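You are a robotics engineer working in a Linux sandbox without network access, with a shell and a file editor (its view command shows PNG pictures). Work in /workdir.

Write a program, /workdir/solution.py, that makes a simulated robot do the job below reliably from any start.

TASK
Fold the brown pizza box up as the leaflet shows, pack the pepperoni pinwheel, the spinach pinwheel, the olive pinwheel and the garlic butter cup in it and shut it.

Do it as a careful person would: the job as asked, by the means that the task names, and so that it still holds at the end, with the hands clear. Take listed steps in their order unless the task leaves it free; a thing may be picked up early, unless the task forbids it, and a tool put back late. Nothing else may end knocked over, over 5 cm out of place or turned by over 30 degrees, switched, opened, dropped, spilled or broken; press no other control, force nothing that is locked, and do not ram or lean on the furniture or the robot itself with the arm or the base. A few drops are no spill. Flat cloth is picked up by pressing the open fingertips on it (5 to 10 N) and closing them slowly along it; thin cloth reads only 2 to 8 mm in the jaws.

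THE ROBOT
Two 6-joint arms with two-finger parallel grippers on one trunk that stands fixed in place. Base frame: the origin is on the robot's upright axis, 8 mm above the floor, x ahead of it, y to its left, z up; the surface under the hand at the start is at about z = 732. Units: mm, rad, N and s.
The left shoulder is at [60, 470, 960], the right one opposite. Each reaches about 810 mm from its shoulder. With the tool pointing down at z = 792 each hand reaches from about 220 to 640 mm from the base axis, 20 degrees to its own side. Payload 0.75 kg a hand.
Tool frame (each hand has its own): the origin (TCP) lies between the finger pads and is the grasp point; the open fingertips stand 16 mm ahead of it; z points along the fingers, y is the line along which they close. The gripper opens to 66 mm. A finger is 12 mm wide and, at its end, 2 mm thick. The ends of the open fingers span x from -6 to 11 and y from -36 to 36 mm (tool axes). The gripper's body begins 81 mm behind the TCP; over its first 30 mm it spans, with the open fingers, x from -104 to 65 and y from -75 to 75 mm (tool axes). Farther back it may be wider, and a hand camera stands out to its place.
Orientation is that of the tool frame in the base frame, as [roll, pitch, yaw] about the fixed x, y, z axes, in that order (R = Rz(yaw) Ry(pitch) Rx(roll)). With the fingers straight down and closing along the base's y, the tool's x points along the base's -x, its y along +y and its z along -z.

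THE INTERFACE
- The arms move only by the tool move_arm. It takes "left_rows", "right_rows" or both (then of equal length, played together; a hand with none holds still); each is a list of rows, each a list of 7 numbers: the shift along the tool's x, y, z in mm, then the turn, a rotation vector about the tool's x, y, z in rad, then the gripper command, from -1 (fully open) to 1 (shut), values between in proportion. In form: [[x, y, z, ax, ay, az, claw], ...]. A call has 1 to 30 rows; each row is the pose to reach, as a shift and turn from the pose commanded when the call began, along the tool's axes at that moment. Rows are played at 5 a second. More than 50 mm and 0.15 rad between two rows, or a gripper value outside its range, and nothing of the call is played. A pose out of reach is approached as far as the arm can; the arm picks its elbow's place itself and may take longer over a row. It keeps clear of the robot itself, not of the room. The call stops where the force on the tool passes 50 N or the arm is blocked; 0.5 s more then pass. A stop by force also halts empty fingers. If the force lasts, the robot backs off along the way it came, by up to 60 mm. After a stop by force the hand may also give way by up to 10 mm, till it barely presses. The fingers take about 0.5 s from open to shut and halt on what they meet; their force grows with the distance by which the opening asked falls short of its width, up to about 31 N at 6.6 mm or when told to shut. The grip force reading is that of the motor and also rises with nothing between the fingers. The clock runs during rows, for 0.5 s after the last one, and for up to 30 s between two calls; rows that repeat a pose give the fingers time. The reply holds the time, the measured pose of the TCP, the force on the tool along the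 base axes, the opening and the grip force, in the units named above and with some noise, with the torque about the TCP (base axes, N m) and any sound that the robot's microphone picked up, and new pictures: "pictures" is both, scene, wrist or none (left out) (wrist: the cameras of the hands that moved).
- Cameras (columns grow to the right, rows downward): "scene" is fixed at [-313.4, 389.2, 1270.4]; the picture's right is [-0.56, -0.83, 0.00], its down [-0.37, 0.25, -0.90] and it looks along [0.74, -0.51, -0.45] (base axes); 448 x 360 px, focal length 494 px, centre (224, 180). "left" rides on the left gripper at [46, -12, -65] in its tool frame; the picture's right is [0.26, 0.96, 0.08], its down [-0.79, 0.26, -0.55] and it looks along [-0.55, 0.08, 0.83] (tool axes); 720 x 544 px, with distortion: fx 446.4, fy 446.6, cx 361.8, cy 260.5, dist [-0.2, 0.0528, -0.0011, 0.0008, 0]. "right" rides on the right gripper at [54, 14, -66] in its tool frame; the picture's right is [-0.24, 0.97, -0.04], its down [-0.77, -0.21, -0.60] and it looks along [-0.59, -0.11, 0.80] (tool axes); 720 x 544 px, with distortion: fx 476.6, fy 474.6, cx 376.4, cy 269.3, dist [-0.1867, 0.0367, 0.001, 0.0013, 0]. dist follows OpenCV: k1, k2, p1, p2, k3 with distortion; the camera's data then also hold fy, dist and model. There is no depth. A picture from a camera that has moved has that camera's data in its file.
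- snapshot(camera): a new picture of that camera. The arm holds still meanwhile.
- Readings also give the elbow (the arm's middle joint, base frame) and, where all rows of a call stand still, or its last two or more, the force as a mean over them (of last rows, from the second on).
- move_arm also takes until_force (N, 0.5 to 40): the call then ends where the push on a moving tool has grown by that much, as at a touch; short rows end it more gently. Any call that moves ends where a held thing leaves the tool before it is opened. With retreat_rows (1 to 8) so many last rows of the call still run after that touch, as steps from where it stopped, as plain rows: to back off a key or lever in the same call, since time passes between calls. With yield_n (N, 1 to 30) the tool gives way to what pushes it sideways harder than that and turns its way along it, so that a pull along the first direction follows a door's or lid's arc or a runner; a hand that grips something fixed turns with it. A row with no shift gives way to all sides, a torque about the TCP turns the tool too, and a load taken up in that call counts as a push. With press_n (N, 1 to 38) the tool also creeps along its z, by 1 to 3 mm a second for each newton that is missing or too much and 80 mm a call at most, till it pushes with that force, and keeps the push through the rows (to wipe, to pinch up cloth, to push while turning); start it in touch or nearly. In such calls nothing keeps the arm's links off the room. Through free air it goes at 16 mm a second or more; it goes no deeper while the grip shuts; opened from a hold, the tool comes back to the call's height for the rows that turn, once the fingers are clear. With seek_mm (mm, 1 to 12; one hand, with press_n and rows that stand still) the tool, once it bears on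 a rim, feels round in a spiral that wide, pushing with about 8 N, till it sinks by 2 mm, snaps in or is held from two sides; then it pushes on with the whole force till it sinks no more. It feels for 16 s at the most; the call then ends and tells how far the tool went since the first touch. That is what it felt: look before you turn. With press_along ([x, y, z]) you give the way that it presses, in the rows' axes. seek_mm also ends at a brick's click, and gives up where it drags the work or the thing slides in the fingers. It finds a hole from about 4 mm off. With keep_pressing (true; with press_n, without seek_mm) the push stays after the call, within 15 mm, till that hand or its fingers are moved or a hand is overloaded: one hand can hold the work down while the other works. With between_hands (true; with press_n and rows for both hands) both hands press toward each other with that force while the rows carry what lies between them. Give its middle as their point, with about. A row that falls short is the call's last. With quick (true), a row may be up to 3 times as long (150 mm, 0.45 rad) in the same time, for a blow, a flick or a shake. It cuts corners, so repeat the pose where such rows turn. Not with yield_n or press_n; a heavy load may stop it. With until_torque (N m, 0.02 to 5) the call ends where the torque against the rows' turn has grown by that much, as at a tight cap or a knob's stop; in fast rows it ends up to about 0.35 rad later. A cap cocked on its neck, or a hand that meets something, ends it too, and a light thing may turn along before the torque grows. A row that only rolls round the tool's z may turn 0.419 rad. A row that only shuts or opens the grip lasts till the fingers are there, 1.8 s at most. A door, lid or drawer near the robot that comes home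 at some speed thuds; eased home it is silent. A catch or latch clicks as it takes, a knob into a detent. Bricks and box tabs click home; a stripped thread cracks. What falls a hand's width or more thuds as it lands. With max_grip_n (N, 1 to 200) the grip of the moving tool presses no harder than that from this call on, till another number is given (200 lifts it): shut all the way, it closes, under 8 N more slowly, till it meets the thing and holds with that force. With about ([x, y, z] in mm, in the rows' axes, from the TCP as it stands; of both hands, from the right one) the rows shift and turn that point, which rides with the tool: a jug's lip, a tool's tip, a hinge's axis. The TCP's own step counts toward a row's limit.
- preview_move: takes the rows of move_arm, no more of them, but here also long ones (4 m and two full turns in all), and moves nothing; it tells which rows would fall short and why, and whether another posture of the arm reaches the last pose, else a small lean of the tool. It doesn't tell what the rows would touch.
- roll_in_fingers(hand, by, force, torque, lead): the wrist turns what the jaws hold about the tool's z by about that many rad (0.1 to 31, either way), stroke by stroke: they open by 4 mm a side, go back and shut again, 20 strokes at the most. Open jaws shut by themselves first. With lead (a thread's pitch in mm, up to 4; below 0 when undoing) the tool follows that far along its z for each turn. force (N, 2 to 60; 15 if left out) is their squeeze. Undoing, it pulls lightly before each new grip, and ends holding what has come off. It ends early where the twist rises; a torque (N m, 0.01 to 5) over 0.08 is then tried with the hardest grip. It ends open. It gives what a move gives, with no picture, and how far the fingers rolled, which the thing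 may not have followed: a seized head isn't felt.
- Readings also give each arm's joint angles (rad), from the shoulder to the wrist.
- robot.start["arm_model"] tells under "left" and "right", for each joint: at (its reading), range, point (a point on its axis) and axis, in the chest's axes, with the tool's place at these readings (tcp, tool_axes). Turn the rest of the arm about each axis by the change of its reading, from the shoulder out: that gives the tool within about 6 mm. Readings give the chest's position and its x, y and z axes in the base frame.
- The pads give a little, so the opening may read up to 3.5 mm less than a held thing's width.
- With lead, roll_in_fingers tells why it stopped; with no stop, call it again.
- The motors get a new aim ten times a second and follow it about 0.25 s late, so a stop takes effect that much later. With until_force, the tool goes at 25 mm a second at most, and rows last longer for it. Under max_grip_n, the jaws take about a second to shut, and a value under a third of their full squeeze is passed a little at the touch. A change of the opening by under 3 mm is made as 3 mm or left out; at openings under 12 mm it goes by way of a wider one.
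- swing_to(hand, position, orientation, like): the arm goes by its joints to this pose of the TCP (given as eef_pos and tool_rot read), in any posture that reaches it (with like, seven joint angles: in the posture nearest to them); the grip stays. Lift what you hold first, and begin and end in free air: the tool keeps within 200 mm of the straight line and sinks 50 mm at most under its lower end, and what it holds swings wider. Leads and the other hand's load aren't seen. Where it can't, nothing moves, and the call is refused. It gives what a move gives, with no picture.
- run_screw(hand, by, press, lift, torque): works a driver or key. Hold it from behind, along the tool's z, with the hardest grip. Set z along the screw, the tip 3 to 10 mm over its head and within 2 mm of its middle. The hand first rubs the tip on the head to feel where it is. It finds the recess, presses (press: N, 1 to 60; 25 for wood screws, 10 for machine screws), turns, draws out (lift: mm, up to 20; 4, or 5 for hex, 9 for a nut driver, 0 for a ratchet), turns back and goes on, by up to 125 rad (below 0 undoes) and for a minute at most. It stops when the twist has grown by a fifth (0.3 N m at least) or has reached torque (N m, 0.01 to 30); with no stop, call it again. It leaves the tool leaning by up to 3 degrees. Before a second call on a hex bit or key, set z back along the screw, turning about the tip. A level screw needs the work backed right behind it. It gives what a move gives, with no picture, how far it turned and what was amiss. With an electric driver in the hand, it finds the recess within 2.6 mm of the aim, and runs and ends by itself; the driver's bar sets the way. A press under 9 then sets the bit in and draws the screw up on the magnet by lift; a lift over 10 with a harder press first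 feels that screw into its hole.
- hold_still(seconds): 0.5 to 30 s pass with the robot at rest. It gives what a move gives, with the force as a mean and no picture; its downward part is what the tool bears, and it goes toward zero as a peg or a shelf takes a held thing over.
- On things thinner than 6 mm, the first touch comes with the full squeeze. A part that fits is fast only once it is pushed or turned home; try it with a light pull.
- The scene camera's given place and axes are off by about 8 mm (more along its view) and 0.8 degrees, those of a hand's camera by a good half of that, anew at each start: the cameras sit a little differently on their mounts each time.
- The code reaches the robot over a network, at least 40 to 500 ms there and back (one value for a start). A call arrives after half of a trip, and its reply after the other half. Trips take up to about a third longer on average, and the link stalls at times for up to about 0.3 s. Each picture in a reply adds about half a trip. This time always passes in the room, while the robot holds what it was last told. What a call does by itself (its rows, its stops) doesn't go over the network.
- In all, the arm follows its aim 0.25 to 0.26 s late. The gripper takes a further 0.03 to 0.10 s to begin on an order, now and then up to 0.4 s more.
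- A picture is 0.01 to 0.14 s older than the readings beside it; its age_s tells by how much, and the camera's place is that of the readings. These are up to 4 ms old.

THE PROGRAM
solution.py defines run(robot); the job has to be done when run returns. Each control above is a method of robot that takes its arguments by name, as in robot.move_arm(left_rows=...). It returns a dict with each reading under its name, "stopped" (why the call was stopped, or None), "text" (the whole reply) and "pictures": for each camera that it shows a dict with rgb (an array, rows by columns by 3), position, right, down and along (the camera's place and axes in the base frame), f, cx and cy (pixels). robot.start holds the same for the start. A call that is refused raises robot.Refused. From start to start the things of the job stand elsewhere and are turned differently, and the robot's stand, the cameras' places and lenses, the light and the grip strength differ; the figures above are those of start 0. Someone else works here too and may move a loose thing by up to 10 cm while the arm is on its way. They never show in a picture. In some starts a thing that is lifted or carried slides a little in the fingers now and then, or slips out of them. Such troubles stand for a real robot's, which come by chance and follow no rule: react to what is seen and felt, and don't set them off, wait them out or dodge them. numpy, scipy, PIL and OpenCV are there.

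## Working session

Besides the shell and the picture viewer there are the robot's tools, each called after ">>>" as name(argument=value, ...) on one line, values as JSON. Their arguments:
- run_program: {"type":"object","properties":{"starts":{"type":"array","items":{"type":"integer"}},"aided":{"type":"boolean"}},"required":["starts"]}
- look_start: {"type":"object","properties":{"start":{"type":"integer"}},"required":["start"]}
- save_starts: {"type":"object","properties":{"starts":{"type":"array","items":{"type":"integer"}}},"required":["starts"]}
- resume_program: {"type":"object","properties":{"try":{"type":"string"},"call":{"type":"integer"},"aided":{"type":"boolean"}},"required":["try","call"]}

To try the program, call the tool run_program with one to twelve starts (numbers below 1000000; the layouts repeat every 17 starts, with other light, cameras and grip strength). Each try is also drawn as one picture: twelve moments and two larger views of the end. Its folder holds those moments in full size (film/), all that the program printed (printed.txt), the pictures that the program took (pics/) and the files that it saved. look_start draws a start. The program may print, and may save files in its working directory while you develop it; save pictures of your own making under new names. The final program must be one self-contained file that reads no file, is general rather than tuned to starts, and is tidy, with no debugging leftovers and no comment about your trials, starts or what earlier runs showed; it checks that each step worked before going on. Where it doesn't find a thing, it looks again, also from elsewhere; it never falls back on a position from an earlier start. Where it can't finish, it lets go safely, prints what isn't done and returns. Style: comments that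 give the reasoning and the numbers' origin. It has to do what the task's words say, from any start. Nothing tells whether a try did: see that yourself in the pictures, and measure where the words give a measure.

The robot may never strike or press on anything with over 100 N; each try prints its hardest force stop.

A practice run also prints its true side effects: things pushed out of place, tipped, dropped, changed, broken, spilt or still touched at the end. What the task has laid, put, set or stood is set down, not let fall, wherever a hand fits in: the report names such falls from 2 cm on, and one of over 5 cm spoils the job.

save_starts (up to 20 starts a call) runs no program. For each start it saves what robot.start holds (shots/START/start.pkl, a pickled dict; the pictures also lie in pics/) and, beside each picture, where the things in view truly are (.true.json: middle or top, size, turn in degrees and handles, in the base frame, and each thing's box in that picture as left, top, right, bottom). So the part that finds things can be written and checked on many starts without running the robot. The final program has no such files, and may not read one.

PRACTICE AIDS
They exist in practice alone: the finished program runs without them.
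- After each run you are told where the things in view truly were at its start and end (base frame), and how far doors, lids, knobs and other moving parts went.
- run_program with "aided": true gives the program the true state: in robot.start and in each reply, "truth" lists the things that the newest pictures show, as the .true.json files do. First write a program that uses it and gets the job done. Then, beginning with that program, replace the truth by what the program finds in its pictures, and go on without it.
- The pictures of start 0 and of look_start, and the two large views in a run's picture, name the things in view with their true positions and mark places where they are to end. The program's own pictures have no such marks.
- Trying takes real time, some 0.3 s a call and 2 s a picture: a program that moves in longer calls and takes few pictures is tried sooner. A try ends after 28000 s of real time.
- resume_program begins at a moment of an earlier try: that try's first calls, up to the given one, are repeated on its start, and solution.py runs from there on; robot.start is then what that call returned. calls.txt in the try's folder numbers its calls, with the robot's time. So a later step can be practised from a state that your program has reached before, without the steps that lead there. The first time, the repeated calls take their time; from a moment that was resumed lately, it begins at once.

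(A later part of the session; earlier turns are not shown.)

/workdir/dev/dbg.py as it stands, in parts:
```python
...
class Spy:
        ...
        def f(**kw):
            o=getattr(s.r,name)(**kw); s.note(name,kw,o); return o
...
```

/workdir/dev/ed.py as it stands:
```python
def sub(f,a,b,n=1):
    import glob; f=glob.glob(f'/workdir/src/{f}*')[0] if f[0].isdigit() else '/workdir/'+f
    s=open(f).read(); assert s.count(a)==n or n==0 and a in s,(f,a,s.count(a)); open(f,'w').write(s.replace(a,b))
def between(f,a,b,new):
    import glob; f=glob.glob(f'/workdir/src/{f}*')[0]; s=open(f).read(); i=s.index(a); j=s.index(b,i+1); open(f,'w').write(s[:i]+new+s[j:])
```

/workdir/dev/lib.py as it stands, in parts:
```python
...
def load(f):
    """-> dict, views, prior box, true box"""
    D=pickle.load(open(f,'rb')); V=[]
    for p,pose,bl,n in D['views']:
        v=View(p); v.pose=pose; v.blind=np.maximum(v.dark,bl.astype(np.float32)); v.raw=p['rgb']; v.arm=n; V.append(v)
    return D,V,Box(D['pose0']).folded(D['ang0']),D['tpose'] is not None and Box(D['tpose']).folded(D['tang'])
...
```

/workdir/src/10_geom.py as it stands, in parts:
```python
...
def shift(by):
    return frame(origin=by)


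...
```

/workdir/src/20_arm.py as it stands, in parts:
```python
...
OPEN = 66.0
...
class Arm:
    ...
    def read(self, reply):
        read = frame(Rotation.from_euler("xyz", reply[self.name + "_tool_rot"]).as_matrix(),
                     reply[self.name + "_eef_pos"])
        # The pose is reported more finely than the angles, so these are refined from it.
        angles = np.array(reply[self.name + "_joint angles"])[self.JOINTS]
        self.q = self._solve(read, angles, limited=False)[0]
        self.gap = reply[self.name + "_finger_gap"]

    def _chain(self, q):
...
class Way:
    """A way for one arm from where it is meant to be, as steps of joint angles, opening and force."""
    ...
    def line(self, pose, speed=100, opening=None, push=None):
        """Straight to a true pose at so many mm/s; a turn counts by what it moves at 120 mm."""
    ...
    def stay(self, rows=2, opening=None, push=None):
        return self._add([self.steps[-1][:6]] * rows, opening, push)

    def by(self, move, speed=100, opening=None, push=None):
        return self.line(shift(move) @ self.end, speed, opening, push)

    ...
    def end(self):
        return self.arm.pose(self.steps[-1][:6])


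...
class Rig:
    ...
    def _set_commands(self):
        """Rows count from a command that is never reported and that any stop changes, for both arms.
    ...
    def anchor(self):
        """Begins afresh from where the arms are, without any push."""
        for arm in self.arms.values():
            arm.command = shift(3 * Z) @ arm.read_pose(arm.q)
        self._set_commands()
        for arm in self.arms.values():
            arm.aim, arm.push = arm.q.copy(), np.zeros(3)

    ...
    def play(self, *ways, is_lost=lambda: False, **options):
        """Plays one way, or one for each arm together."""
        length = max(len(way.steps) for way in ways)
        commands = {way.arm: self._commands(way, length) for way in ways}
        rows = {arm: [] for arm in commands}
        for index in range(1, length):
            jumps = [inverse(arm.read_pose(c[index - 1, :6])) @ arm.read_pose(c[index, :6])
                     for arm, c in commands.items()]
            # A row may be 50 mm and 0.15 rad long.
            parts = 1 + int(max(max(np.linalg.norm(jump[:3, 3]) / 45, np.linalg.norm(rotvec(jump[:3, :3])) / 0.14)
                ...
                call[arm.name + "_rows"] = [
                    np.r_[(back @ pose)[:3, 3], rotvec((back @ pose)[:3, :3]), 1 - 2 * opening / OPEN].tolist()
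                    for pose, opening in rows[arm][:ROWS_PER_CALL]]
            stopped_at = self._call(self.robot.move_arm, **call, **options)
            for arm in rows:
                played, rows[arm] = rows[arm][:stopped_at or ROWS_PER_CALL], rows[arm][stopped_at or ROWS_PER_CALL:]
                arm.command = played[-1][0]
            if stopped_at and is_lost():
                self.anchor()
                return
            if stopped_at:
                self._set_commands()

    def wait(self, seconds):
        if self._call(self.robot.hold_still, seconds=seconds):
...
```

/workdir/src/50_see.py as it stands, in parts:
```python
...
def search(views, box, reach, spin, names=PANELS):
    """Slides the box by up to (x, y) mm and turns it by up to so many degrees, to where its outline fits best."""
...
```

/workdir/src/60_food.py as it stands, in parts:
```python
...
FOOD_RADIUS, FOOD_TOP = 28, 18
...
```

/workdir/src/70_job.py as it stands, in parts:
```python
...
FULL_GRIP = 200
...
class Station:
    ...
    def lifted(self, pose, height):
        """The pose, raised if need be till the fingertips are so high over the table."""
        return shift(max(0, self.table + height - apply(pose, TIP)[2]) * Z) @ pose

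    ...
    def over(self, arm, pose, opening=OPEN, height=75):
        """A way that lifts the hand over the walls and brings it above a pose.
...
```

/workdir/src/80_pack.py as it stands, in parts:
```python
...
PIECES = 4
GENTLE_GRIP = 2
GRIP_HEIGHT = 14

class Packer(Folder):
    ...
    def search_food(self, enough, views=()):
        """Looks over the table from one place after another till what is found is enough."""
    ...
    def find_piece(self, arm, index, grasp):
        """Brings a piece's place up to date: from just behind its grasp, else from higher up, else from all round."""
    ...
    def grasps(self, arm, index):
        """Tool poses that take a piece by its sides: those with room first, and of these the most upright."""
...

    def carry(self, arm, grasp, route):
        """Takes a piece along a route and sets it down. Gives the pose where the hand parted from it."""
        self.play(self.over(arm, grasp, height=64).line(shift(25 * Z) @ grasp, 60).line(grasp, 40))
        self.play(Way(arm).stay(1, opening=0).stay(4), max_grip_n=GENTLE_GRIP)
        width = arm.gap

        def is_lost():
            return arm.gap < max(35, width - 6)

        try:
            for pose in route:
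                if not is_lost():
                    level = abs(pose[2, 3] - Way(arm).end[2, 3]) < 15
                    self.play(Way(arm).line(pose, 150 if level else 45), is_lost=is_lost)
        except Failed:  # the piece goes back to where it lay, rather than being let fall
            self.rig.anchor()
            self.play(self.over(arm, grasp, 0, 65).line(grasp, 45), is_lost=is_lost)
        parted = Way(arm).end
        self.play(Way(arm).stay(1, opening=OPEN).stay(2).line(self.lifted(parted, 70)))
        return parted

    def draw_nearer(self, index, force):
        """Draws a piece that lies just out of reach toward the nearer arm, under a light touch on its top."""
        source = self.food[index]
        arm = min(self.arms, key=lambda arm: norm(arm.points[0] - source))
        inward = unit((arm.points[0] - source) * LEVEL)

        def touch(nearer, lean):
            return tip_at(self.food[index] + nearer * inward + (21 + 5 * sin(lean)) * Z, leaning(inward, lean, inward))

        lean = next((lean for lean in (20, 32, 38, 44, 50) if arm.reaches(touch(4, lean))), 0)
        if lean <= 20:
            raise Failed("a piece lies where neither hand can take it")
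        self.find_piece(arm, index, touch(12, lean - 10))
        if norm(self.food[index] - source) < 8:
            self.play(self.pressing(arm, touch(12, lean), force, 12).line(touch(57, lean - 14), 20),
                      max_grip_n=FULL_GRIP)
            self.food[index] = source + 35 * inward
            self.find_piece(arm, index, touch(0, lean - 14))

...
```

```bash
cd /workdir && cat >> dev/exp.py <<'EOF'

def griptest4(j):
    j.food=j.search_food(lambda f:len(f)>=4)[:4]; j.food.sort(key=lambda f:-f[1]); a=j.left
    def rd(): return f"{a.gap:.1f}/{j.rig.reply['left_grasp_force']:.1f}"
    for i,mg in ((1,1),(3,2),(0,1)):
        g=j.grasps(a,i)[0]; j.find_piece(a,i,g); g=j.grasps(a,i)[0]; j.find_piece(a,i,g); g=j.grasps(a,i)[0]
        j.play(j.over(a,g,height=64).line(shift(25*Z)@g,60).line(g,40))
        o=[]
        for n in range(24):
            j.rig.play(Way(a).stay(1,opening=0).stay(4),max_grip_n=mg); o.append(rd())
            j.rig.play(Way(a).stay(1,opening=OPEN-(n*.37)%3).stay(1)); o[-1]+=f'>{a.gap:.1f}'
        print('G probe',i,mg,*o)
        j.play(Way(a).by(70*Z))
EOF
./mk griptest4 059_128 begin -n; cat src/75_fold.py
```

```text
resume runs/059_start128 31
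# --------------------------------------------------------------------------- folding

SET = 0.6  # a crease held for 8 s keeps this share of its angle; under about 13 degrees it keeps none
LIFTED = 9  # from this angle on, a fingertip fits under a panel's edge


class Folder(Station):
    """Slides, holds and folds the box."""

    outward = 0

    def holding(self, arm, x, y, lean=32):
        """The pose with both fingertips on the card, which keep it from turning, and the hand leaning to its own side."""
        behind = Y * arm.side
        return self.box.pose @ tip_at((x, y, HALF_CARD + 5 * sin(lean)), leaning(behind, lean, -behind))

    def pressing(self, arm, pose, force, opening=OPEN):
        return self.over(arm, pose, opening).line(shift(12 * Z) @ pose).line(pose, 30).stay(2, push=-force * Z)

    def hold(self, arm, x, y, lean=32, force=18):
        """Presses the box on the table, after a look at where it now is."""
        view = self.cameras[self.other(arm)].look()
        self.play(self.away(self.other(arm)))
        self.play(self.over(arm, self.holding(arm, x, y, lean)))
        self.look([arm], views=[view])
        self.play(self.pressing(arm, self.holding(arm, x, y, lean), force))

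    @property
    def overhang(self):
        """How far the folded flap leans out over the end of the lid."""
        return (FLAP - FLAP_EDGE) * max(0, cos(self.box.angles["flap"])) * (self.box.angles["flap"] > 45)

    def foothold(self, arm):
        """The pose in which a hand presses on its half of the box to slide it, not too near the robot."""
        y, lean = (-260, 20) if arm is self.right else (150 * (self.box.angles["front"] < LIFTED), 32)
        return self.holding(arm, np.clip(340 - apply(self.box.pose, (0, y, 0))[0], 0, 48), y, lean)

    def slide(self, arms, move, spin):
        path = [shift(move * part) @ hinge(self.box.pose[:3, 3], Z, spin * part)
                for part in np.linspace(0, 1, int((norm(move) + 5 * abs(spin)) / 8) + 2)]
        poses = {arm: self.foothold(arm) for arm in arms}
        self.play(*(self.pressing(arm, pose, 8) for arm, pose in poses.items()))
        self.play(*(Way(arm).stay(1, push=3 * unit((path[-1] @ pose - pose)[:3, 3]) - 8 * Z)
                    .through([step @ pose for step in path]).stay(2) for arm, pose in poses.items()))
        self.box.pose = path[-1] @ self.box.pose

    def move_box(self, x, y, yaw):
        """Slides the box to a place under the fingertips of both hands."""
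        def remainder():
            pose = self.box.pose
            return vec(x, y, pose[2, 3]) - pose[:3, 3], yaw - np.degrees(rotvec(pose[:3, :3])[2])

        def is_there():
            move, spin = remainder()
            return abs(move[0]) < 10 and abs(move[1]) < 15 and abs(spin) < 3

        for _ in range(12):
            if is_there():
                return
            arms = self.arms if self.left.reaches(shift(-15 * Y) @ self.foothold(self.left)) else [self.right]
            # The hand that is more in the other's way goes first.
            for arm in sorted(arms, key=lambda arm: norm((arm.pose() - self.foothold(self.other(arm)))[:3, 3])):
                self.play(self.over(arm, self.foothold(arm), height=100))
            self.look(arms)
            move, spin = remainder()
            part = min(1, 140 / (norm(move) + 1))
            self.slide(arms, *((move * part, spin * part) if len(arms) == 2 else (70 * Y, 0)))
            self.play(*(self.over(arm, shift(100 * Z) @ Way(arm).end) for arm in arms))
            self.look(arms, reach=32)
        raise Failed("the box does not slide to where both hands reach it")

    def crease(self, name, along):
        """A frame on a crease: x points out along the unfolded panel, z to where it folds."""
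        panel = PANELS[name]
        out = np.cross(Z, panel.axis)
        axes = np.column_stack([out, np.cross(Z, out), Z])
        return self.box.panel(panel.parent) @ frame(axes, panel.point + np.abs(panel.axis) * along)

    def scoop(self, name, along, camera_side, lean=12):
        """A function that gives the pose with the outer fingertip at (out, up) from a crease."""
        crease = self.crease(name, along)
        axes = leaning(crease[:3, 0], lean, self.box.pose[:3, :3] @ camera_side)
        side = OPEN / 2 * np.sign(axes[:, 1] @ crease[:3, 0])
        return lambda out, up: tip_at(apply(crease, (out, 0, up)), axes, side)

    def prise_up(self, arm, name, length, along, camera_side, to, forces):
        """Lifts the edge of a panel that lies flat on the table, `length` from its crease; tells if that worked."""
        for force in forces:
            self.play(self.over(arm, self.scoop(name, along, camera_side)(length, 0)))
            self.look([arm])
            if self.walk_under(arm, self.crease(name, along), length, camera_side, to, force):
                return True
        return False

    def walk_under(self, arm, crease, length, camera_side, to, force):
        axes, outward, aside = crease[:3, :3], crease[:3, 0], self.box.pose[:3, :3] @ camera_side
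        holder = self.other(arm)

        def at(angle, lean, tilt, yaw, off=0 * X):
            slopes = np.tan(np.radians((lean, tilt, yaw)))
            tool = pointing(slopes[1] * aside - slopes[0] * outward - Z, aside - slopes[2] * outward)
            edge = apply(crease, turn(-Y, angle) @ (length, 0, -HALF_CARD) + off)
            return tip_at(edge - 5 * tool[:, 0], tool, OPEN / 2 * np.sign(tool[:, 1] @ outward))

        def brace(newtons):
            return Way(holder).stay(3).stay(5, push=holder.push * Z + newtons * outward)

        corner, stepped, under = (10, 0, 14), (10, 15, 14), (16, 15, -5)
        beside = at(0, *corner, (7 + self.overhang, 0, 14))
        way = self.over(arm, beside).line(beside)
        self.play(way.line(at(0, *corner, 7 * X), 30).stay(2, push=-8 * Z))
        way = Way(arm).line(at(0, *corner), 15).stay(5, push=axes @ (-force, 0, -8))
        way.line(at(0, *corner, Z), 1, push=-force * outward)
        self.play(way.line(at(0, *corner, 3.7 * Z), 5, push=axes @ (-force, 0, 1)), brace(force - 3))
        self.play(Way(arm).line(at(0, *stepped, 4 * Z), 15).stay(2).line(at(0, *under, 4.5 * Z), 15))
        if arm.lag @ outward > 9:
            self.play(Way(arm).by(20 * Z, 30, push=0 * Z), brace(0))
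            return False
        way = Way(arm).stay(2, push=axes @ (-8, 0, 1))
        for angle in np.linspace(np.degrees(7 / length), to, 8):
            way.line(at(angle, *under), 6 + angle / 3, push=axes @ turn(-Y, angle) @ (-8, 0, 3))
        self.play(way, brace(4))
        return True

    def touching(self, name, angle, pose, hull):
        """Moves a pose along a panel's normal till a finger just touches its outer face."""
        panel = self.box.folded({name: angle}).panel(name)
        local = apply(inverse(panel) @ pose, hull)
        depth = local[PANELS[name].outside_by(local) < 0, 2].max(initial=local[:4, 2].max())
        pose = shift(-(depth + HALF_CARD) * panel[:3, 2]) @ pose
        return pose @ shift(-max(0, self.table + 3 - apply(pose, hull)[:, 2].min()) * Z)

    def bend(self, arm, name, at, radius, to, force, most, opening=OPEN, dwell=8):
        """Pushes a panel round its crease, keeps it there till the crease has set, and lets it back."""
        axes, begin = self.crease(name, 0)[:3, :3], self.box.angles[name]
        hull = finger_hull(np.sign(at(radius, 0)[:3, 1] @ axes @ (1, 0, -1)), opening, 1)

        def pose(angle):
            return self.touching(name, angle, at(radius * cos(angle), radius * sin(angle)), hull)

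        def off(angle):
            return shift(12 * unit(axes @ turn(-Y, angle) @ -Z * LEVEL)) @ pose(angle)

        way = self.over(arm, off(begin), opening, 70).line(off(begin)).stay(1)
        for angle in np.linspace(begin, to, int(abs(to - begin) / 8) + 2):
            way.line(pose(angle), 50, push=axes @ turn(-Y, angle) @ (-2 * force * max(0, 1 - angle / 60), 0, force))
        self.play(way, max_grip_n=FULL_GRIP)
        normal, until = axes @ turn(-Y, to) @ Z, self.rig.reply["clock"] + dwell
        while self.rig.reply["clock"] < until:
            force = np.clip(force + 0.8 * arm.lag @ normal, 0, most)
            self.play(Way(arm).stay(2, push=force * normal))
        way, rest = Way(arm), max(begin, SET * to)
        for angle in np.linspace(to, rest - 8, 5)[1:]:
            way.line(pose(angle), 60, push=0 * Z)
        self.play(way.line(off(rest - 8)).line(self.lifted(way.end, 75)))
        self.box.angles[name] = rest

    def raise_panel(self, arm, name, length, alongs, camera_side, to, most, wanted):
        for force in (13.5, 15, 16.5, 18, 18, 18, 18, 18):
            if self.box.angles[name] >= wanted:
                return
            outward, views = self.crease(name, 0)[:3, 0], []
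            if self.box.angles[name] < LIFTED:
                self.box.angles[name] = 0
                self.prise_up(arm, name, length, alongs[0], camera_side, 50, [force])
                self.rig.wait(3)
                self.play(Way(arm).by(26 * outward, 30, push=0 * Z))
            else:
                self.bend(arm, name, self.scoop(name, alongs[1], camera_side), length - 11, to, 4, most, dwell=13)
                views.append(self.cameras[arm].look())
                self.play(Way(arm).by(30 * Z - 45 * outward + 25 * arm.side * Y).stay(1))
                to, wanted = to + 2, wanted - 5
                self.box.angles.update(dict.fromkeys(hanging_on([name])[1:], -7))
            self.look([arm], {name: (0, 120)}, views=views)
        raise Failed(f"the {name} does not stand up")

    def raise_side(self, name):
        side, x, place = (1, -25, FIRST_PLACE) if name == "far side" else (-1, 15, (414 + self.outward, 20, -9))
        self.move_box(*place)
        self.hold(self.right, x, -12)
        self.raise_panel(self.left, name, SIDE_EDGE - SIDE, (45, 82), -Y, 147, 24, 81)

    def fold_ear(self, arm, name):
        behind, opening = self.box.pose[:3, 1] * arm.side, 32

        def at(out, up):
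            crease = self.crease(name, np.sign(PANELS[name].corners[0, 0]) * (SIDE + 14))
            outside = unit(crease[:3, :3] @ (up, 0, -out))
            axes = leaning((outside + 0.5 * behind) * LEVEL, 14, -behind)
            return tip_at(apply(crease, (out, 0, up)), axes, -opening / 2 * np.sign(axes[:, 1] @ crease[:3, 2]))

        for more in (0, 3, 6):
            self.bend(arm, name, at, 45, 154 if "back" in name else 140 + more, 1, 2, opening)
            self.look([arm], {name: (-36, 120)})
            if self.box.angles[name] > 72:
                return
        raise Failed(f"the {name} does not stay folded")

    def fold_ears(self, end, again=False):
        arm = self.left if end == "front" else self.right
        self.move_box(*TRAY_PLACE)
        self.hold(self.other(arm), 0, -30 if end == "front" else 30, force=12)
        for name in (f"far {end} ear", f"near {end} ear"):
            if again or self.box.angles[name] < 72:
                self.box.angles[name] = min(self.box.angles[name], 72)
                self.fold_ear(arm, name)

    def raise_front(self):
        arm, angle = self.left, self.box.angles["front"]
        if angle < LIFTED:
            self.box.angles["front"] = 0
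            self.move_box(*TRAY_PLACE)
        self.hold(self.right, 0, -19)
        if angle < LIFTED and not self.prise_up(arm, "front", INNER_EDGE - FRONT, 0, -X, 20, (11.5, 13, 14.5, 16)):
            raise Failed("the finger keeps slipping off the front wall")
        at, inward = self.scoop("front", 0, -X, 38), -self.box.pose[:3, 1]
        way = Way(arm) if angle < LIFTED else self.over(arm, at(125, 8)).line(at(125, 8)).line(at(95, 8), 40)
        way.line(at(98 * cos(32), 98 * sin(32)), 30, push=inward).stay(2).line(at(32, 24), 40).stay(2)
        self.play(way.line(at(18, 36), 40, push=3 * inward).line(at(HALF_CARD, 40), 40, push=5 * inward))
        self.rig.wait(8)
        self.play(Way(arm).line(at(60, 60), 70, push=0 * Z).line(at(140, 80)))
        self.look([arm], {"front": (0, 90)})
        if self.box.angles["front"] < 35:
            raise Failed("the front wall does not stay up")

    def right_sides(self):
        for name in ("far side", "near side"):
            at = self.scoop(name, 74, -Y, 0)
            self.play(self.over(self.left, at(20, 60), height=105))
            self.bend(self.left, name, at, 38, 94, 2, 3, dwell=1)

    def astride(self, out, up, opening, lean):
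        """The left hand astride the front wall, with its inner fingertip at (out, up) from the wall's foot."""
        crease = self.crease("front", 30)
        axes = leaning(crease[:3, 0], lean, -self.box.pose[:3, 0])
        return tip_at(apply(crease, (out, 0, up)), axes, -opening / 2 * np.sign(axes[:, 1] @ crease[:3, 0]))

    def roll_over(self):
        arm, outward = self.left, self.box.pose[:3, 1]
        if not self.right.push.any():
            self.hold(self.right, 0, -19)
        self.right_sides()
        if self.box.angles["top"] + self.box.angles["inner"] < 60:
            path = [(86 * cos(angle), 86 * sin(angle), 46, 15) for angle in (35, 50, 60, 70, 80, 90)]
        else:
            path = [(out - 52, up + 41, OPEN, 38) for out, up in ((90, 24), (32, 24), (18, 36), (4, 44))]
        way = self.over(arm, self.astride(100, *path[0][1:]), path[0][2], 115).line(self.astride(100, *path[0][1:]))
        for point in path:
            way.line(self.astride(*point), 50)
        self.play(way, max_grip_n=FULL_GRIP)
        self.box.angles.update(front=58, top=50, inner=20)  # where it would spring back to
        for angle, radius in ((60, 32), (40, 26), (20, 22), (0, 22), (-20, 28), (-40, 36)):
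            out = -7 - radius * cos(angle) - HALF_CARD * sin(-angle)
            up = 51 + (radius + 3 * (angle > 0)) * sin(angle) + HALF_CARD * cos(angle)
            lean = np.interp(angle, (-50, 0), (0, 15))
            opening = (6 - out) / cos(lean) if angle < 0 else 44
            push = np.interp(angle, (0, 60), (7, 3)) * (-sin(angle) * outward - cos(angle) * Z)
            self.play(Way(arm).line(self.astride(out, up, opening, lean), 15, opening, push).stay(15 if angle == 0 else 1))
        self.play(Way(self.right).stay(2, push=0 * Z).by(65 * Z - 20 * Y).by(-50 * Y))
        self.rig.heard = ""
        self.play(Way(arm).line(self.astride(-27, 3, 30, -7), 20, 30, -5 * Z).stay(10))
        self.play(Way(arm).stay(1, push=0 * Z).line(self.astride(-3.5, 6, 0, -5), 15, 0).stay(2))
        self.box.angles.update(front=89, top=76, inner=102)
        self.lock_tabs()

    def lock_tabs(self):
        self.box = self.box.slid(0, apply(inverse(self.box.pose) @ self.left.pose(), TIP)[1] - (FRONT - 3), 0)
        spot = self.box.pose @ tip_at((-70, FRONT - 5, 54), leaning(-X, 28, -Y))
        outward = self.box.pose[:3, 1]
        self.play(self.over(self.right, shift(-130 * outward) @ spot, 0, 85))
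        for _ in range(3):
            self.play(Way(self.right).line(shift(30 * Z) @ spot).stay(1).line(shift(12 * Z) @ spot, 40)
                      .line(spot, 20).stay(4, push=-12 * Z))
            if self.right.lag[2] < 8:
                break
            spot = shift(5 * np.sign(self.right.lag @ outward) * outward) @ spot  # it slipped off the wall
            self.play(Way(self.right).stay(2, push=0 * Z).by(30 * Z))
        for force in (18, 25, 31, 31):
            self.play(Way(self.right).stay(6, push=-force * Z).stay(20), Way(self.left).stay(1), max_grip_n=9)
            self.play(Way(self.left).stay(1, opening=14).stay(8), max_grip_n=FULL_GRIP)
            if "click" in self.rig.heard:
                break
            self.play(Way(self.left).stay(1, opening=0).stay(3))
        self.play(Way(self.left).line(self.astride(-22, 18, 36, 0), 30, 36), Way(self.right).stay(4, push=-24 * Z))
        self.rig.wait(4)
        self.play(Way(self.right).stay(4, push=0 * Z).by(30 * Z).stay(1).by(-130 * Y))
        locked = "click" in self.rig.heard
        self.play(Way(self.left).line(self.astride(-36, 18, OPEN, 8), 30, OPEN))
        if not locked:
            self.play(self.pressing(self.right, self.holding(self.right, 0, -19), 12))
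        self.play(Way(self.left).by(90 * Z, 50))
        self.play(self.away(self.left))
        if not locked:
            raise Failed("the tabs do not click into their slots")
        self.box.angles.update({name: LOCKED for name in PANELS
                                if name.endswith(("side", "front ear", "front", "top", "inner"))})

    def raise_back(self, dwell):
        """Lifts the lid by its far end till the back wall stands, and lets it back to where it rests."""
        arm, flat = self.right, self.box.angles["flap"] < 45
        length = BACK - FLAP_EDGE if flat else BACK - FLAP + HALF_CARD
        self.lay_lid()
        if not self.prise_up(arm, "back", length, 0, -X, np.degrees((16 if flat else 28) / length), (9, 10.5, 12, 13.5)):
            raise Failed("the finger keeps slipping off the lid")
        at = self.scoop("back", 0, -X, 38)
        way = Way(arm)
        for angle, radius in ((13, length - 6), (24, length - 12), (34, 208)):
            way.line(at(radius * cos(angle), radius * sin(angle)), 35, push=0 * Z).stay(1)
        for angle in range(42, 99, 8):
            way.line(at(208 * cos(angle), 208 * sin(angle)), 70)
        self.play(way.line(at(-45, 200), 50))
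        self.rig.wait(dwell)
        way = Way(arm)
        for angle, radius in ((85, 208), (70, 208), (55, 208), (40, 212), (36, 300)):
            way.line(at(radius * cos(angle), radius * sin(angle)))
        self.play(way)
        self.box.angles.update(back=36, lid=2)
        self.look_from_above({"back": (0, 60)})
        if self.box.angles["back"] < 15:
            raise Failed("the back wall does not come up")

    def lay_lid(self):
        """Presses a raised lid back on the table with the inner finger, till its crease has given in."""
        if not self.left.push.any():
            self.hold(self.left, 0, 0)
        if self.box.angles["back"] + self.box.angles["lid"] > LIFTED:
            poses, radius = [], 225 if self.box.angles["flap"] < 45 else 205
            for angle in np.linspace(55, 0, 8):
                lean = angle / 4 - 4
                at = self.scoop("back", 0, -X, lean)
                poses.append(at(radius * cos(angle) + OPEN * cos(lean), radius * sin(angle) - OPEN * sin(lean) + 2))
            way = self.away(self.right, shift(50 * Z) @ poses[0])
            for pose in poses:
                way.line(pose, 70)
            self.play(way.stay(2, push=-4 * Z))
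            self.rig.wait(15)
            self.play(Way(self.right).stay(2, push=0 * Z).by(80 * Z))
        self.box.angles.update(back=0, lid=0)

    def crease_back(self):
        if self.box.angles["back"] < 15 < self.box.angles["lid"]:  # an ear has held the wall down
            self.lay_lid()
            self.fold_ears("back", again=True)
        if self.box.angles["back"] < 15:
            self.move_box(*LID_PLACE)
            self.raise_back(1)
        self.lay_lid()

    def fold_wing(self, name):
        side, x, place = (1, -25, LID_PLACE) if name == "far wing" else (-1, 15, (378 + self.outward, 170, 8))
        self.move_box(*place)
        self.hold(self.left, x, -192, lean=26)
        self.raise_panel(self.right, name, WING_EDGE - WING, (-262, -298), Y, 150, 14, 85)

    def fold_flap(self):
        self.move_box(400 + self.outward, 175, 0)
        self.hold(self.left, 10, -184, lean=28)
        self.raise_panel(self.right, "flap", FLAP - FLAP_EDGE, (0, -50), -X, 122, 8, 66)

    def open_lid(self):
        if self.box.angles["back"] + self.box.angles["lid"] < LIFTED:
            self.move_box(*PACK_PLACE)
        self.raise_back(8)
        self.play(self.away(self.left))

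    def shut(self):
        arm, forward = self.right, self.box.pose[:3, 1]
        back, lid, flap = (self.box.angles[name] for name in ("back", "lid", "flap"))

        def guide(y, up):
            return self.box.pose @ tip_at((0, FRONT + y, up), leaning(Y, 42, -Y)) @ shift(-5 * X)

        def on_flap(angle):
            panel = Box(shift(-FRONT * Y)).folded({"back": 90, "lid": 70, "flap": angle}).panel("flap")
            return guide(*apply(panel, (0, FLAP - 27, -HALF_CARD))[1:])

        def at(back, lid, along=56):
            point = apply(self.box.folded({"back": back, "lid": lid}).panel("lid"), (0, LID - along, -HALF_CARD))
            axes = leaning(-forward, np.interp(back + lid, (95, 130, 161, 180), (50, 38, 36, 20)), -self.box.pose[:3, 0])
            return tip_at(point, axes, OPEN / 2)

        self.play(self.over(self.left, guide(8, 42)).line(guide(8, 42), 40).line(guide(3, 42), 30))
        behind = shift(10 * Z - 25 * forward) @ at(back - 6, lid, 215)
        self.play(self.away(arm, shift(50 * Z - 20 * forward) @ behind).line(behind).stay(2), max_grip_n=FULL_GRIP)
        way, nearest = Way(arm).line(at(back - 6, lid, 190)), np.interp(lid, (15, 40), (56, 10))
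        for part in np.linspace(0, 1, 8):
            angles = back + (90 - back) * part, lid + 16 * part
            way.line(at(*angles, np.interp(sum(angles), (45, 70, 82, 102), (165, 150, 130, nearest))), 40)
        for angle in np.linspace(lid + 16, 71, 4)[1:]:
            way.line(at(90, angle), 30, push=-1.5 * Z)
        self.box.angles.update(back=90, lid=70)
        self.play(way.stay(2))
        way = Way(self.left).line(guide(28, 50)).line(guide(28, 110)).stay(1)
        for angle in np.linspace(flap - 25, 108, 5):
            way.line(on_flap(angle), 25, push=-3 * forward * (angle > flap))
        self.play(way, Way(arm).stay(len(way.steps) - 4).stay(3, push=3 * forward - 1.5 * Z))
        self.play(Way(arm).line(at(90, 82, 58), 6, push=3 * forward - 3 * Z),
                  Way(self.left).line(guide(-15, 63), 7).stay(4))
        self.play(Way(self.left).line(guide(14, 65), 40, push=0 * Z).stay(1).line(guide(10, 42)).line(guide(3, 42), 30),
                  Way(arm).stay(2, push=-3 * Z))
        self.box.angles.update({name: LOCKED for name in PANELS if not name.endswith(("floor", "tab"))})
        self.play(Way(arm).line(at(90, 90, 60), 12).stay(5, push=3 * forward - 12 * Z))
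        self.rig.wait(15)
        self.play(Way(arm).stay(3, push=0 * Z).by(30 * Z - 10 * forward, 10))
        self.play(*(self.away(arm) for arm in self.arms))
        self.rig.wait(20)
        self.look_from_above({"back": (45, 91), "lid": (30, 96)})
        if min(self.box.angles["back"], self.box.angles["lid"]) < 84:
            raise Failed("the lid does not stay shut")


FIRST_PLACE, TRAY_PLACE, LID_PLACE, PACK_PLACE = (375, 105, 0), (392, -15, 0), (370, 140, 0), (394, 70, 0)
```

>>> resume_program(try="runs/059_start128", call=31, aided=true)

```text
start 128: the program ran to its end; ended at 501 s after 179 calls; force stops 0; side effects: pinwheel broken; pinwheel broken; pinwheel broken; picture: runs/063_start128/film.png
truly, at the start (base frame, mm): brown pizza box middle [334.0, -162.0, 737.0], turned 173.0 degrees; pepperoni pinwheel middle [374.0, 196.0, 746.0], turned 135.0 degrees; brown pizza box inside top [334.0, -164.0, 738.0], turned 173.0 degrees; spinach pinwheel middle [471.0, 130.0, 746.0], turned 127.0 degrees; olive pinwheel middle [370.0, 91.0, 746.0], turned -8.0 degrees; garlic butter cup middle [543.0, 130.0, 745.0], turned 93.0 degrees; brown pizza box front wall middle [350.0, -41.0, 737.0], turned to -0.0 degrees (shut 90.0, open 0.0); brown pizza box wall top middle [353.0, -12.0, 737.0], turned to -0.0 degrees (shut 90.0, open 0.0); brown pizza box inner wall middle [357.0, 16.0, 737.0], turned to 0.0 degrees (shut 90.0, open 0.0); brown pizza box right side middle [218.0, -147.0, 737.0], turned to -0.0 degrees (shut 90.0, open 0.0); brown pizza box left side middle [450.0, -177.0, 737.0], turned to 0.0 degrees (shut 90.0, open 0.0); brown pizza box left front ear middle [466.0, -55.0, 737.0], turned to -0.0 degrees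 (shut 90.0, open 0.0); brown pizza box back wall middle [318.0, -283.0, 737.0], turned to -0.0 degrees (shut 90.0, open 0.0); brown pizza box right back ear middle [202.0, -268.0, 737.0], turned to 0.0 degrees (shut 90.0, open 0.0); brown pizza box left back ear middle [434.0, -298.0, 737.0], turned to 0.0 degrees (shut 90.0, open 0.0); brown pizza box lid middle [303.0, -399.0, 737.0], turned to 0.0 degrees (shut 90.0, open 0.0)
truly, at the end (base frame, mm): brown pizza box middle [334.0, -162.0, 737.0], turned 173.0 degrees; pepperoni pinwheel middle [372.0, 200.0, 746.0], turned 128.0 degrees; brown pizza box inside top [334.0, -164.0, 738.0], turned 173.0 degrees; spinach pinwheel middle [471.0, 129.0, 746.0], turned 126.0 degrees; olive pinwheel middle [369.0, 90.0, 746.0], turned -6.0 degrees; garlic butter cup middle [543.0, 130.0, 745.0], turned 93.0 degrees; brown pizza box inner wall middle [357.0, 16.0, 737.0], turned to 0.0 degrees (shut 90.0, open 0.0); brown pizza box back wall middle [318.0, -283.0, 737.0], turned to -0.0 degrees (shut 90.0, open 0.0); brown pizza box lid middle [303.0, -399.0, 737.0], turned to 0.0 degrees (shut 90.0, open 0.0); brown pizza box left back ear middle [434.0, -298.0, 737.0], turned to 0.0 degrees (shut 90.0, open 0.0); brown pizza box left lid wing middle [409.0, -416.0, 737.0], turned to 0.0 degrees (shut 90.0, open 0.0); brown pizza box wall top middle [353.0, -12.0, 737.0], turned to -0.0 degrees (shut 90.0, open 0.0); brown pizza box right back ear middle [202.0, -268.0, 737.0], turned to 0.0 degrees (shut 90.0, open 0.0); brown pizza box right lid wing middle [197.0, -389.0, 737.0], turned to 0.0 degrees (shut 90.0, open 0.0); brown pizza box front wall middle [350.0, -41.0, 737.0], turned to -0.0 degrees (shut 90.0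, open 0.0); brown pizza box lid flap middle [289.0, -511.0, 737.0], turned to 0.0 degrees (shut 90.0, open 0.0)
truly, parts that move: brown pizza box front wall turns from 90 (shut) to 0 (open) degrees: -0 at the start, -0 to -0 on the way, -0 at the end; brown pizza box wall top turns from 90 (shut) to 0 (open) degrees: -0 at the start, -0 to -0 on the way, -0 at the end; brown pizza box inner wall turns from 90 (shut) to 0 (open) degrees: 0 at the start, 0 to 0 on the way, 0 at the end; brown pizza box right side turns from 90 (shut) to 0 (open) degrees: -0 at the start, -0 to -0 on the way, -0 at the end; brown pizza box left side turns from 90 (shut) to 0 (open) degrees: 0 at the start, 0 to 0 on the way, 0 at the end; brown pizza box left front ear turns from 90 (shut) to 0 (open) degrees: -0 at the start, -0 to -0 on the way, -0 at the end; brown pizza box back wall turns from 90 (shut) to 0 (open) degrees: -0 at the start, -0 to -0 on the way, -0 at the end; brown pizza box right back ear turns from 90 (shut) to 0 (open) degrees: 0 at the start, 0 to 0 on the way, 0 at the end
```

```bash
cd /workdir && grep '^G ' runs/063*/printed.txt | cut -c1-520
```

```text
G probe 1 1 44.2/7.1>65.6 45.1/2.0>65.1 44.2/2.9>65.3 44.4/2.3>65.3 45.7/0.9>64.8 42.0/1.8>64.6 44.0/1.4>63.9 41.0/3.5>63.2 42.7/1.6>62.6 40.5/2.6>65.5 41.8/1.2>64.8 40.5/2.6>65.5 40.3/2.7>64.3 40.3/2.8>64.3 40.0/2.5>63.9 40.0/2.8>62.9 41.5/0.8>63.6 40.1/2.1>66.0 42.3/1.0>64.9 41.5/1.2>65.5 41.7/0.9>64.8 41.1/1.0>64.1 40.0/3.0>63.9 39.8/3.0>63.8
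G probe 3 2 47.8/2.4>65.6 45.7/1.3>65.3 47.6/1.0>65.6 44.5/1.8>64.9 44.4/8.8>64.9 42.8/3.0>63.9 43.2/2.5>63.2 41.7/2.4>63.1 44.0/0.9>62.9 41.8/2.0>66.0 41.8/2.7>64.9 42.8/1.2>64.9 41.5/2.9>64.4 41.5/2.8>64.6 42.3/1.7>63.4 41.7/2.9>63.6 42.2/2.0>63.1 41.0/2.6>66.0 41.5/2.5>65.5 40.5/3.2>64.4 40.1/8.3>64.1 41.0/1.5>63.9 40.5/2.7>64.4 40.0/8.7>63.1
G probe 0 1 47.9/6.5>66.0 46.9/2.3>66.0 48.3/1.1>65.3 45.2/2.5>65.3 43.9/1.5>64.3 44.4/2.1>64.3 43.7/2.8>63.8 43.2/2.1>63.2 44.5/0.8>62.6 45.1/0.7>66.0 45.2/0.3>65.3 44.5/0.8>64.6 43.5/2.4>64.6 42.3/3.1>64.4 43.9/1.4>63.8 43.4/1.2>63.4 41.7/2.8>63.6 43.0/0.6>66.0 42.5/1.8>65.5 41.1/3.4>64.9 40.3/3.1>64.3 40.5/2.6>64.4 40.6/2.3>63.6 41.5/1.0>63.6
```

```bash
cd /workdir && for r in runs/04[6-9]_* runs/05*_*; do python3 - "$r" <<'EOF'
import sys,re
r=sys.argv[1]; L=open(r+'/printed.txt').read().split('\n')
o=[];prev=None;mx=0
for l in L:
    for m in re.finditer(r'g(\d+)/([\d.]+)',l): mx=max(mx,float(m.group(2)))
    m=re.search(r'P carry:\d+ .* g(\d+)/([\d.]+)',l)
    if m:
        g=int(m.group(1))
        if prev is not None and prev>=64 and g<64: o.append(f'{g}/{m.group(2)}')
        prev=g
    else: prev=None
if o: print(r[5:],'max',mx,*o)
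EOF
done; head -5 runs/063_start128/calls.txt | cut -c1-300; ls runs/063_start128
```

```text
046_start102 max 4.6 49/4.1 52/0.9 52/4.5 50/2.2
046_start109 max 4.0 50/3.9 51/1.9 50/4.0 46/2.4
046_start116 max 4.3 49/3.6 49/2.5 49/2.9 48/4.0 48/4.2 49/4.0
047_start102 max 33.5 49/3.5 52/1.6 52/2.5 50/1.7
047_start107 max 33.4 47/3.9 48/4.6 46/1.2 47/4.7 48/4.4 47/1.7 48/3.5 45/3.5 48/1.5
047_start116 max 4.2 49/3.4 48/4.0 49/2.9 49/3.3 49/3.2 50/1.5
050_start107 max 23.9 47/2.4 48/3.9 45/3.7 48/3.8
053_start120 max 3.2 47/2.7 46/3.2 46/2.1
053_start121 max 4.2 46/1.3 47/3.4 49/2.3 49/1.6
053_start122 max 3.3 51/3.0 51/2.7 52/2.7
053_start123 max 3.9 51/1.4 51/2.4 50/3.1 50/3.5
053_start126 max 25.3 49/3.1 50/1.7 50/2.9 45/2.5
053_start131 max 4.1 49/3.1 48/3.9 48/4.1 48/3.3 49/2.8
053_start132 max 2.3 49/2.3 49/2.0
053_start133 max 23.4 49/2.3 49/2.0 48/2.7 49/1.2 48/3.5 49/1.7 48/2.5 49/2.5 48/2.9 49/3.3
058_start120 max 22.2 47/2.7 46/2.9 46/3.6 48/1.2 47/2.6 47/3.0 47/2.4 46/2.9 46/3.3 48/1.8
058_start121 max 28.6 0/22.9 45/1.5 48/2.7 49/2.9 48/4.3 48/3.8 45/3.2 49/2.0 48/3.2
058_start122 max 26.2 52/1.4 51/1.9 52/2.1 52/4.2 51/2.3 51/4.7 52/3.5 52/2.7
058_start126 max 24.7 50/2.5 50/2.2 50/2.8 46/2.5 51/1.9 49/2.2 50/1.6 46/1.0
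058_start131 max 33.3 49/2.9 48/4.6 48/3.6 48/2.6 49/3.4 49/2.8 49/4.7 46/4.0 49/1.9
058_start132 max 21.0 49/2.1 49/3.1 49/0.8 49/2.1 49/1.8 49/1.9 49/2.2 49/2.8 48/2.8
059_start119 max 28.8 49/2.9 52/2.0 51/2.1 52/3.7 50/2.4 51/3.6 50/3.4 52/4.4 50/3.1
059_start123 max 30.5 50/3.7 50/3.5 50/3.1 50/2.5
059_start125 max 28.9 48/1.6 48/1.6 48/4.0 47/4.1
059_start127 max 20.0 46/4.0 47/1.3 48/0.7 51/4.0 0/5.2 46/3.2 47/1.3 47/2.9 52/2.8
059_start128 max 7.6 45/7.6 49/2.5 49/1.7 47/2.4
059_start129 max 18.6 49/2.2 49/2.1 0/4.6 49/2.1 54/2.0 49/2.5 49/2.4 48/3.1 53/2.7
059_start130 max 32.7 47/4.1 46/3.7 50/3.7 48/3.1 48/3.5 47/1.3 49/4.2 0/0.0 48/3.0
059_start134 max 33.1 48/1.8 45/1.3 46/2.8 46/2.2 45/4.0 44/4.5 49/2.3 46/2.9
059_start135 max 3.7 51/2.2 45/2.9 46/1.6 45/1.8
1 1.0 s swing_to
2 2.1 s swing_to
3 6.8 s move_arm
4 13.6 s move_arm
5 15.7 s move_arm
after_griptest4.pkl
calls.txt
film
film.png
pics
printed.txt
solution.py
w0037_food.pkl
w0040_food.pkl
w0043_food.pkl
w0046_food.pkl
w0099_food.pkl
w0102_food.pkl
w0155_food.pkl
w0158_food.pkl
```

```bash
cd /workdir && cat >> dev/exp.py <<'EOF'

def griptest5(j):
    j.food=j.search_food(lambda f:len(f)>=4)[:4]; j.food.sort(key=lambda f:-f[1]); a=j.left
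    def rd(): return f"{a.gap:.1f}/{j.rig.reply['left_grasp_force']:.1f}"
    for i,mg,ops in ((1,200,(49,48,47,46)),(3,200,(46,45,44,43)),(0,2,(49,48,47,46))):
        g=j.grasps(a,i)[0]; j.find_piece(a,i,g); g=j.grasps(a,i)[0]; j.find_piece(a,i,g); g=j.grasps(a,i)[0]
        j.play(j.over(a,g,height=64).line(shift(25*Z)@g,60).line(g,40))
        for op in ops:
            o=[]
            for n in range(8):
                j.rig.play(Way(a).stay(1,opening=op).stay(4),max_grip_n=mg); o.append(rd())
                j.rig.play(Way(a).stay(1,opening=OPEN).stay(1))
            print('G probe',i,mg,op,*o)
        j.play(Way(a).by(70*Z))
EOF
./mk griptest5 059_128 begin -n
```

```text
resume runs/059_start128 31
```

>>> resume_program(try="runs/059_start128", call=31, aided=true)

```text
start 128: the program ran to its end; ended at 538 s after 262 calls; force stops 0; side effects: pinwheel broken; pinwheel broken; pinwheel broken; picture: runs/064_start128/film.png
truly, at the start (base frame, mm): brown pizza box middle [334.0, -162.0, 737.0], turned 173.0 degrees; pepperoni pinwheel middle [374.0, 196.0, 746.0], turned 135.0 degrees; brown pizza box inside top [334.0, -164.0, 738.0], turned 173.0 degrees; spinach pinwheel middle [471.0, 130.0, 746.0], turned 127.0 degrees; olive pinwheel middle [370.0, 91.0, 746.0], turned -8.0 degrees; garlic butter cup middle [543.0, 130.0, 745.0], turned 93.0 degrees; brown pizza box front wall middle [350.0, -41.0, 737.0], turned to -0.0 degrees (shut 90.0, open 0.0); brown pizza box wall top middle [353.0, -12.0, 737.0], turned to -0.0 degrees (shut 90.0, open 0.0); brown pizza box inner wall middle [357.0, 16.0, 737.0], turned to 0.0 degrees (shut 90.0, open 0.0); brown pizza box right side middle [218.0, -147.0, 737.0],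 turned to -0.0 degrees (shut 90.0, open 0.0); brown pizza box left side middle [450.0, -177.0, 737.0], turned to 0.0 degrees (shut 90.0, open 0.0); brown pizza box left front ear middle [466.0, -55.0, 737.0], turned to -0.0 degrees (shut 90.0, open 0.0); brown pizza box back wall middle [318.0, -283.0, 737.0], turned to -0.0 degrees (shut 90.0, open 0.0); brown pizza box right back ear middle [202.0, -268.0, 737.0], turned to 0.0 degrees (shut 90.0, open 0.0); brown pizza box left back ear middle [434.0, -298.0, 737.0], turned to 0.0 degrees (shut 90.0, open 0.0); brown pizza box lid middle [303.0, -399.0, 737.0], turned to 0.0 degrees (shut 90.0, open 0.0)
truly, at the end (base frame, mm): brown pizza box middle [334.0, -162.0, 737.0], turned 173.0 degrees; pepperoni pinwheel middle [373.0, 199.0, 746.0], turned 130.0 degrees; brown pizza box inside top [334.0, -164.0, 738.0], turned 173.0 degrees; spinach pinwheel middle [470.0, 129.0, 746.0], turned 127.0 degrees; olive pinwheel middle [367.0, 92.0, 746.0], turned -6.0 degrees; garlic butter cup middle [543.0, 130.0, 745.0], turned 93.0 degrees; brown pizza box back wall middle [318.0, -283.0, 737.0], turned to -0.0 degrees (shut 90.0, open 0.0); brown pizza box inner wall middle [357.0, 16.0, 737.0], turned to 0.0 degrees (shut 90.0, open 0.0); brown pizza box lid middle [303.0, -399.0, 737.0], turned to 0.0 degrees (shut 90.0, open 0.0); brown pizza box left back ear middle [434.0, -298.0, 737.0], turned to 0.0 degrees (shut 90.0, open 0.0); brown pizza box left lid wing middle [409.0, -416.0, 737.0], turned to 0.0 degrees (shut 90.0, open 0.0); brown pizza box wall top middle [353.0, -12.0, 737.0], turned to -0.0 degrees (shut 90.0, open 0.0); brown pizza box right lid wing middle [197.0, -389.0, 737.0], turned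 to 0.0 degrees (shut 90.0, open 0.0); brown pizza box right back ear middle [202.0, -268.0, 737.0], turned to 0.0 degrees (shut 90.0, open 0.0); brown pizza box front wall middle [350.0, -41.0, 737.0], turned to -0.0 degrees (shut 90.0, open 0.0); brown pizza box lid flap middle [289.0, -511.0, 737.0], turned to 0.0 degrees (shut 90.0, open 0.0)
truly, parts that move: brown pizza box front wall turns from 90 (shut) to 0 (open) degrees: -0 at the start, -0 to -0 on the way, -0 at the end; brown pizza box wall top turns from 90 (shut) to 0 (open) degrees: -0 at the start, -0 to -0 on the way, -0 at the end; brown pizza box inner wall turns from 90 (shut) to 0 (open) degrees: 0 at the start, 0 to 0 on the way, 0 at the end; brown pizza box right side turns from 90 (shut) to 0 (open) degrees: -0 at the start, -0 to -0 on the way, -0 at the end; brown pizza box left side turns from 90 (shut) to 0 (open) degrees: 0 at the start, 0 to 0 on the way, 0 at the end; brown pizza box left front ear turns from 90 (shut) to 0 (open) degrees: -0 at the start, -0 to -0 on the way, -0 at the end; brown pizza box back wall turns from 90 (shut) to 0 (open) degrees: -0 at the start, -0 to -0 on the way, -0 at the end; brown pizza box right back ear turns from 90 (shut) to 0 (open) degrees: 0 at the start, 0 to 0 on the way, 0 at the end
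```

```bash
cd /workdir && grep '^G ' runs/064*/printed.txt | cut -c1-520
```

```text
G probe 1 200 49 48.5/2.0 48.5/2.0 48.5/2.3 48.5/1.8 49.0/1.1 48.5/2.2 48.5/1.8 48.5/1.9
G probe 1 200 48 47.1/4.0 47.6/0.0 47.6/0.0 47.6/0.1 47.6/0.0 47.6/0.1 47.6/0.0 47.6/0.0
G probe 1 200 47 46.6/0.1 46.6/0.2 46.6/0.1 46.6/0.1 46.6/0.1 46.6/0.1 46.6/0.0 46.6/0.1
G probe 1 200 46 45.6/0.0 45.6/0.1 45.6/0.1 45.6/0.1 45.6/0.2 45.6/0.1 45.6/0.1 45.6/0.0
G probe 3 200 46 46.8/3.2 46.2/0.0 46.1/0.0 46.1/0.2 46.1/0.1 46.1/0.0 46.1/0.1 46.1/0.0
G probe 3 200 45 45.1/0.2 45.1/0.1 45.1/0.2 45.1/0.0 45.1/0.1 45.1/0.1 45.1/0.0 45.1/0.1
G probe 3 200 44 43.9/0.1 43.9/0.0 43.9/0.1 43.9/0.1 43.9/0.2 43.9/0.0 43.9/0.0 43.9/0.1
G probe 3 200 43 43.2/0.7 43.2/0.9 43.2/0.2 43.2/0.7 43.2/0.1 43.2/0.5 43.0/0.4 43.2/0.1
G probe 0 2 49 49.1/0.0 48.3/0.1 48.5/0.1 48.1/0.0 48.1/0.0 48.1/0.1 47.9/0.0 48.5/0.1
G probe 0 2 48 48.3/0.1 47.9/0.0 48.1/0.0 48.5/0.0 48.5/0.0 47.9/0.0 48.3/0.1 47.9/0.2
G probe 0 2 47 47.9/0.1 47.9/0.0 47.9/0.1 48.3/0.2 47.9/0.1 46.9/0.1 47.9/0.1 45.6/0.4
G probe 0 2 46 45.1/0.6 46.9/0.0 46.9/0.1 45.2/0.5 45.6/0.3 44.9/0.1 46.8/0.1 45.1/0.6
```

```bash
cd /workdir
python3 - <<'EOF'
exec(open('/workdir/dev/ed.py').read())
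sub('20','''        self.gap = reply[self.name + "_finger_gap"]
''','''        self.gap, self.squeeze = reply[self.name + "_finger_gap"], reply[self.name + "_grasp_force"]
''')
between('80','    def carry(self','    def draw_nearer','''    def grip(self, arm):
        """Closes the hand on a piece with 1 to 2 N; tells whether it has met one.

        A pinwheel is dented at the touch by an opening 3 mm under its width, with or without a
        limit on the force. So the fingers close a little farther each time, always from wide open.
        """
        opening, touches = 2 * FOOD_RADIUS + 1, 0
        while opening > 36:
            self.play(Way(arm).stay(1, OPEN).stay(3).stay(1, opening).stay(3), max_grip_n=FULL_GRIP)
            touches += arm.squeeze > TOUCH
            if arm.squeeze > 1.5 or touches == 3:
                return True
            opening -= 0.35 if arm.squeeze > TOUCH else 1.25
        return False

    def carry(self, arm, grasp, route):
        """Takes a piece along a route and sets it down. Gives the pose where the hand parted from it."""
        self.play(self.over(arm, grasp, height=64).line(shift(25 * Z) @ grasp, 60).line(grasp, 40))
        held = self.grip(arm)
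        width = arm.gap

        def is_lost():
            return arm.gap < width - 6 or arm.squeeze < TOUCH / 2

        try:
            for pose in route:
                level = abs(pose[2, 3] - Way(arm).end[2, 3]) < 15
                held = held and self.play(Way(arm).line(pose, 150 if level else 45), is_lost=is_lost)
        except Failed:  # the piece goes back to where it lay, rather than being let fall
            self.rig.anchor()
            self.play(self.over(arm, grasp, arm.opening, 65).line(grasp, 45), is_lost=is_lost)
        parted = Way(arm).end
        self.play(Way(arm).stay(1, opening=OPEN).stay(2).line(self.lifted(parted, 70)))
        return parted

''')
sub('80','GENTLE_GRIP = 2\n','TOUCH = 0.45  # N; the grip force reads up to 0.3 with nothing between the fingers\n')
sub('20','''        """Plays one way, or one for each arm together."""''','''        """Plays one way, or one for each arm together. Tells whether it got to the end without losing its load."""''')
sub('20','''                self.anchor()
                return
            if stopped_at:
                self._set_commands()
''','''                self.anchor()
                return False
            if stopped_at:
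                self._set_commands()
        return True
''')
EOF
sed -n '/def grip/,/def draw_nearer/p' src/80_pack.py | tail -8; cat mk; ls dev; cat dev/log.py 2>/dev/null | head -120
```

```text
        except Failed:  # the piece goes back to where it lay, rather than being let fall
            self.rig.anchor()
            self.play(self.over(arm, grasp, arm.opening, 65).line(grasp, 45), is_lost=is_lost)
        parted = Way(arm).end
        self.play(Way(arm).stay(1, opening=OPEN).stay(2).line(self.lifted(parted, 70)))
        return parted

    def draw_nearer(self, index, force):
#!/usr/bin/env python3
"""./mk step,from-to,... [run_prefix after_step] [-n] : builds the dev solution.py (optionally for resume_program); -n = no retries"""
import sys,glob,pickle,base64,ast,os,re
os.chdir('/workdir'); nr='-n' in sys.argv; A=[a for a in sys.argv if a!='-n']
src=''.join(open(f).read() for f in sorted(glob.glob('src/*.py'))+['dev/dbg.py','dev/dev.py','dev/exp.py'])
K=re.search(r"KEYS='(.*?)'",src)[1].split(); steps=[]
for a in A[1].split(','): steps+=K if a=='all' else K[K.index(a.split('-')[0]):K.index(a.split('-')[1])+1] if '-' in a else [a]
base,state=0,None
if len(A)>2:
    state=[]
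    for r,k in zip(A[2::2],A[3::2]):
        d=glob.glob('runs/'+r.replace('_','*'))[0]; b,st=pickle.load(open(f'{d}/after_{k}.pkl','rb')); print('resume',d,b)
        t=float(re.search(r' (\d+)s\] DONE '+k+r'\b',open(d+'/printed.txt').read())[1]); state.append((t,b,k,base64.b64encode(pickle.dumps(st))))
src+=f"\nBASE={base}\nSTATE={state!r}\nSTEPS={steps}\nNORETRY={nr}\n"
ast.parse(src); open('solution.py','w').write(src)
a1.py
a2.py
a3.py
a4.py
a5.py
a6.py
a7.py
base0.py
cal_tmp.py
cam0.py
col.pkl
dbg.py
dev.py
e1.py
e2.py
e3.py
e4.py
e5.py
ed.py
exp.py
fit0.py
kin.py
lib.py
mosaic.py
r1.py
s5.py
stat1.py
survey_exp.py
t_col.py
t_err.py
t_fit.py
t_food.py
t_init.py
t_track.py
t_z.py
top.py
```

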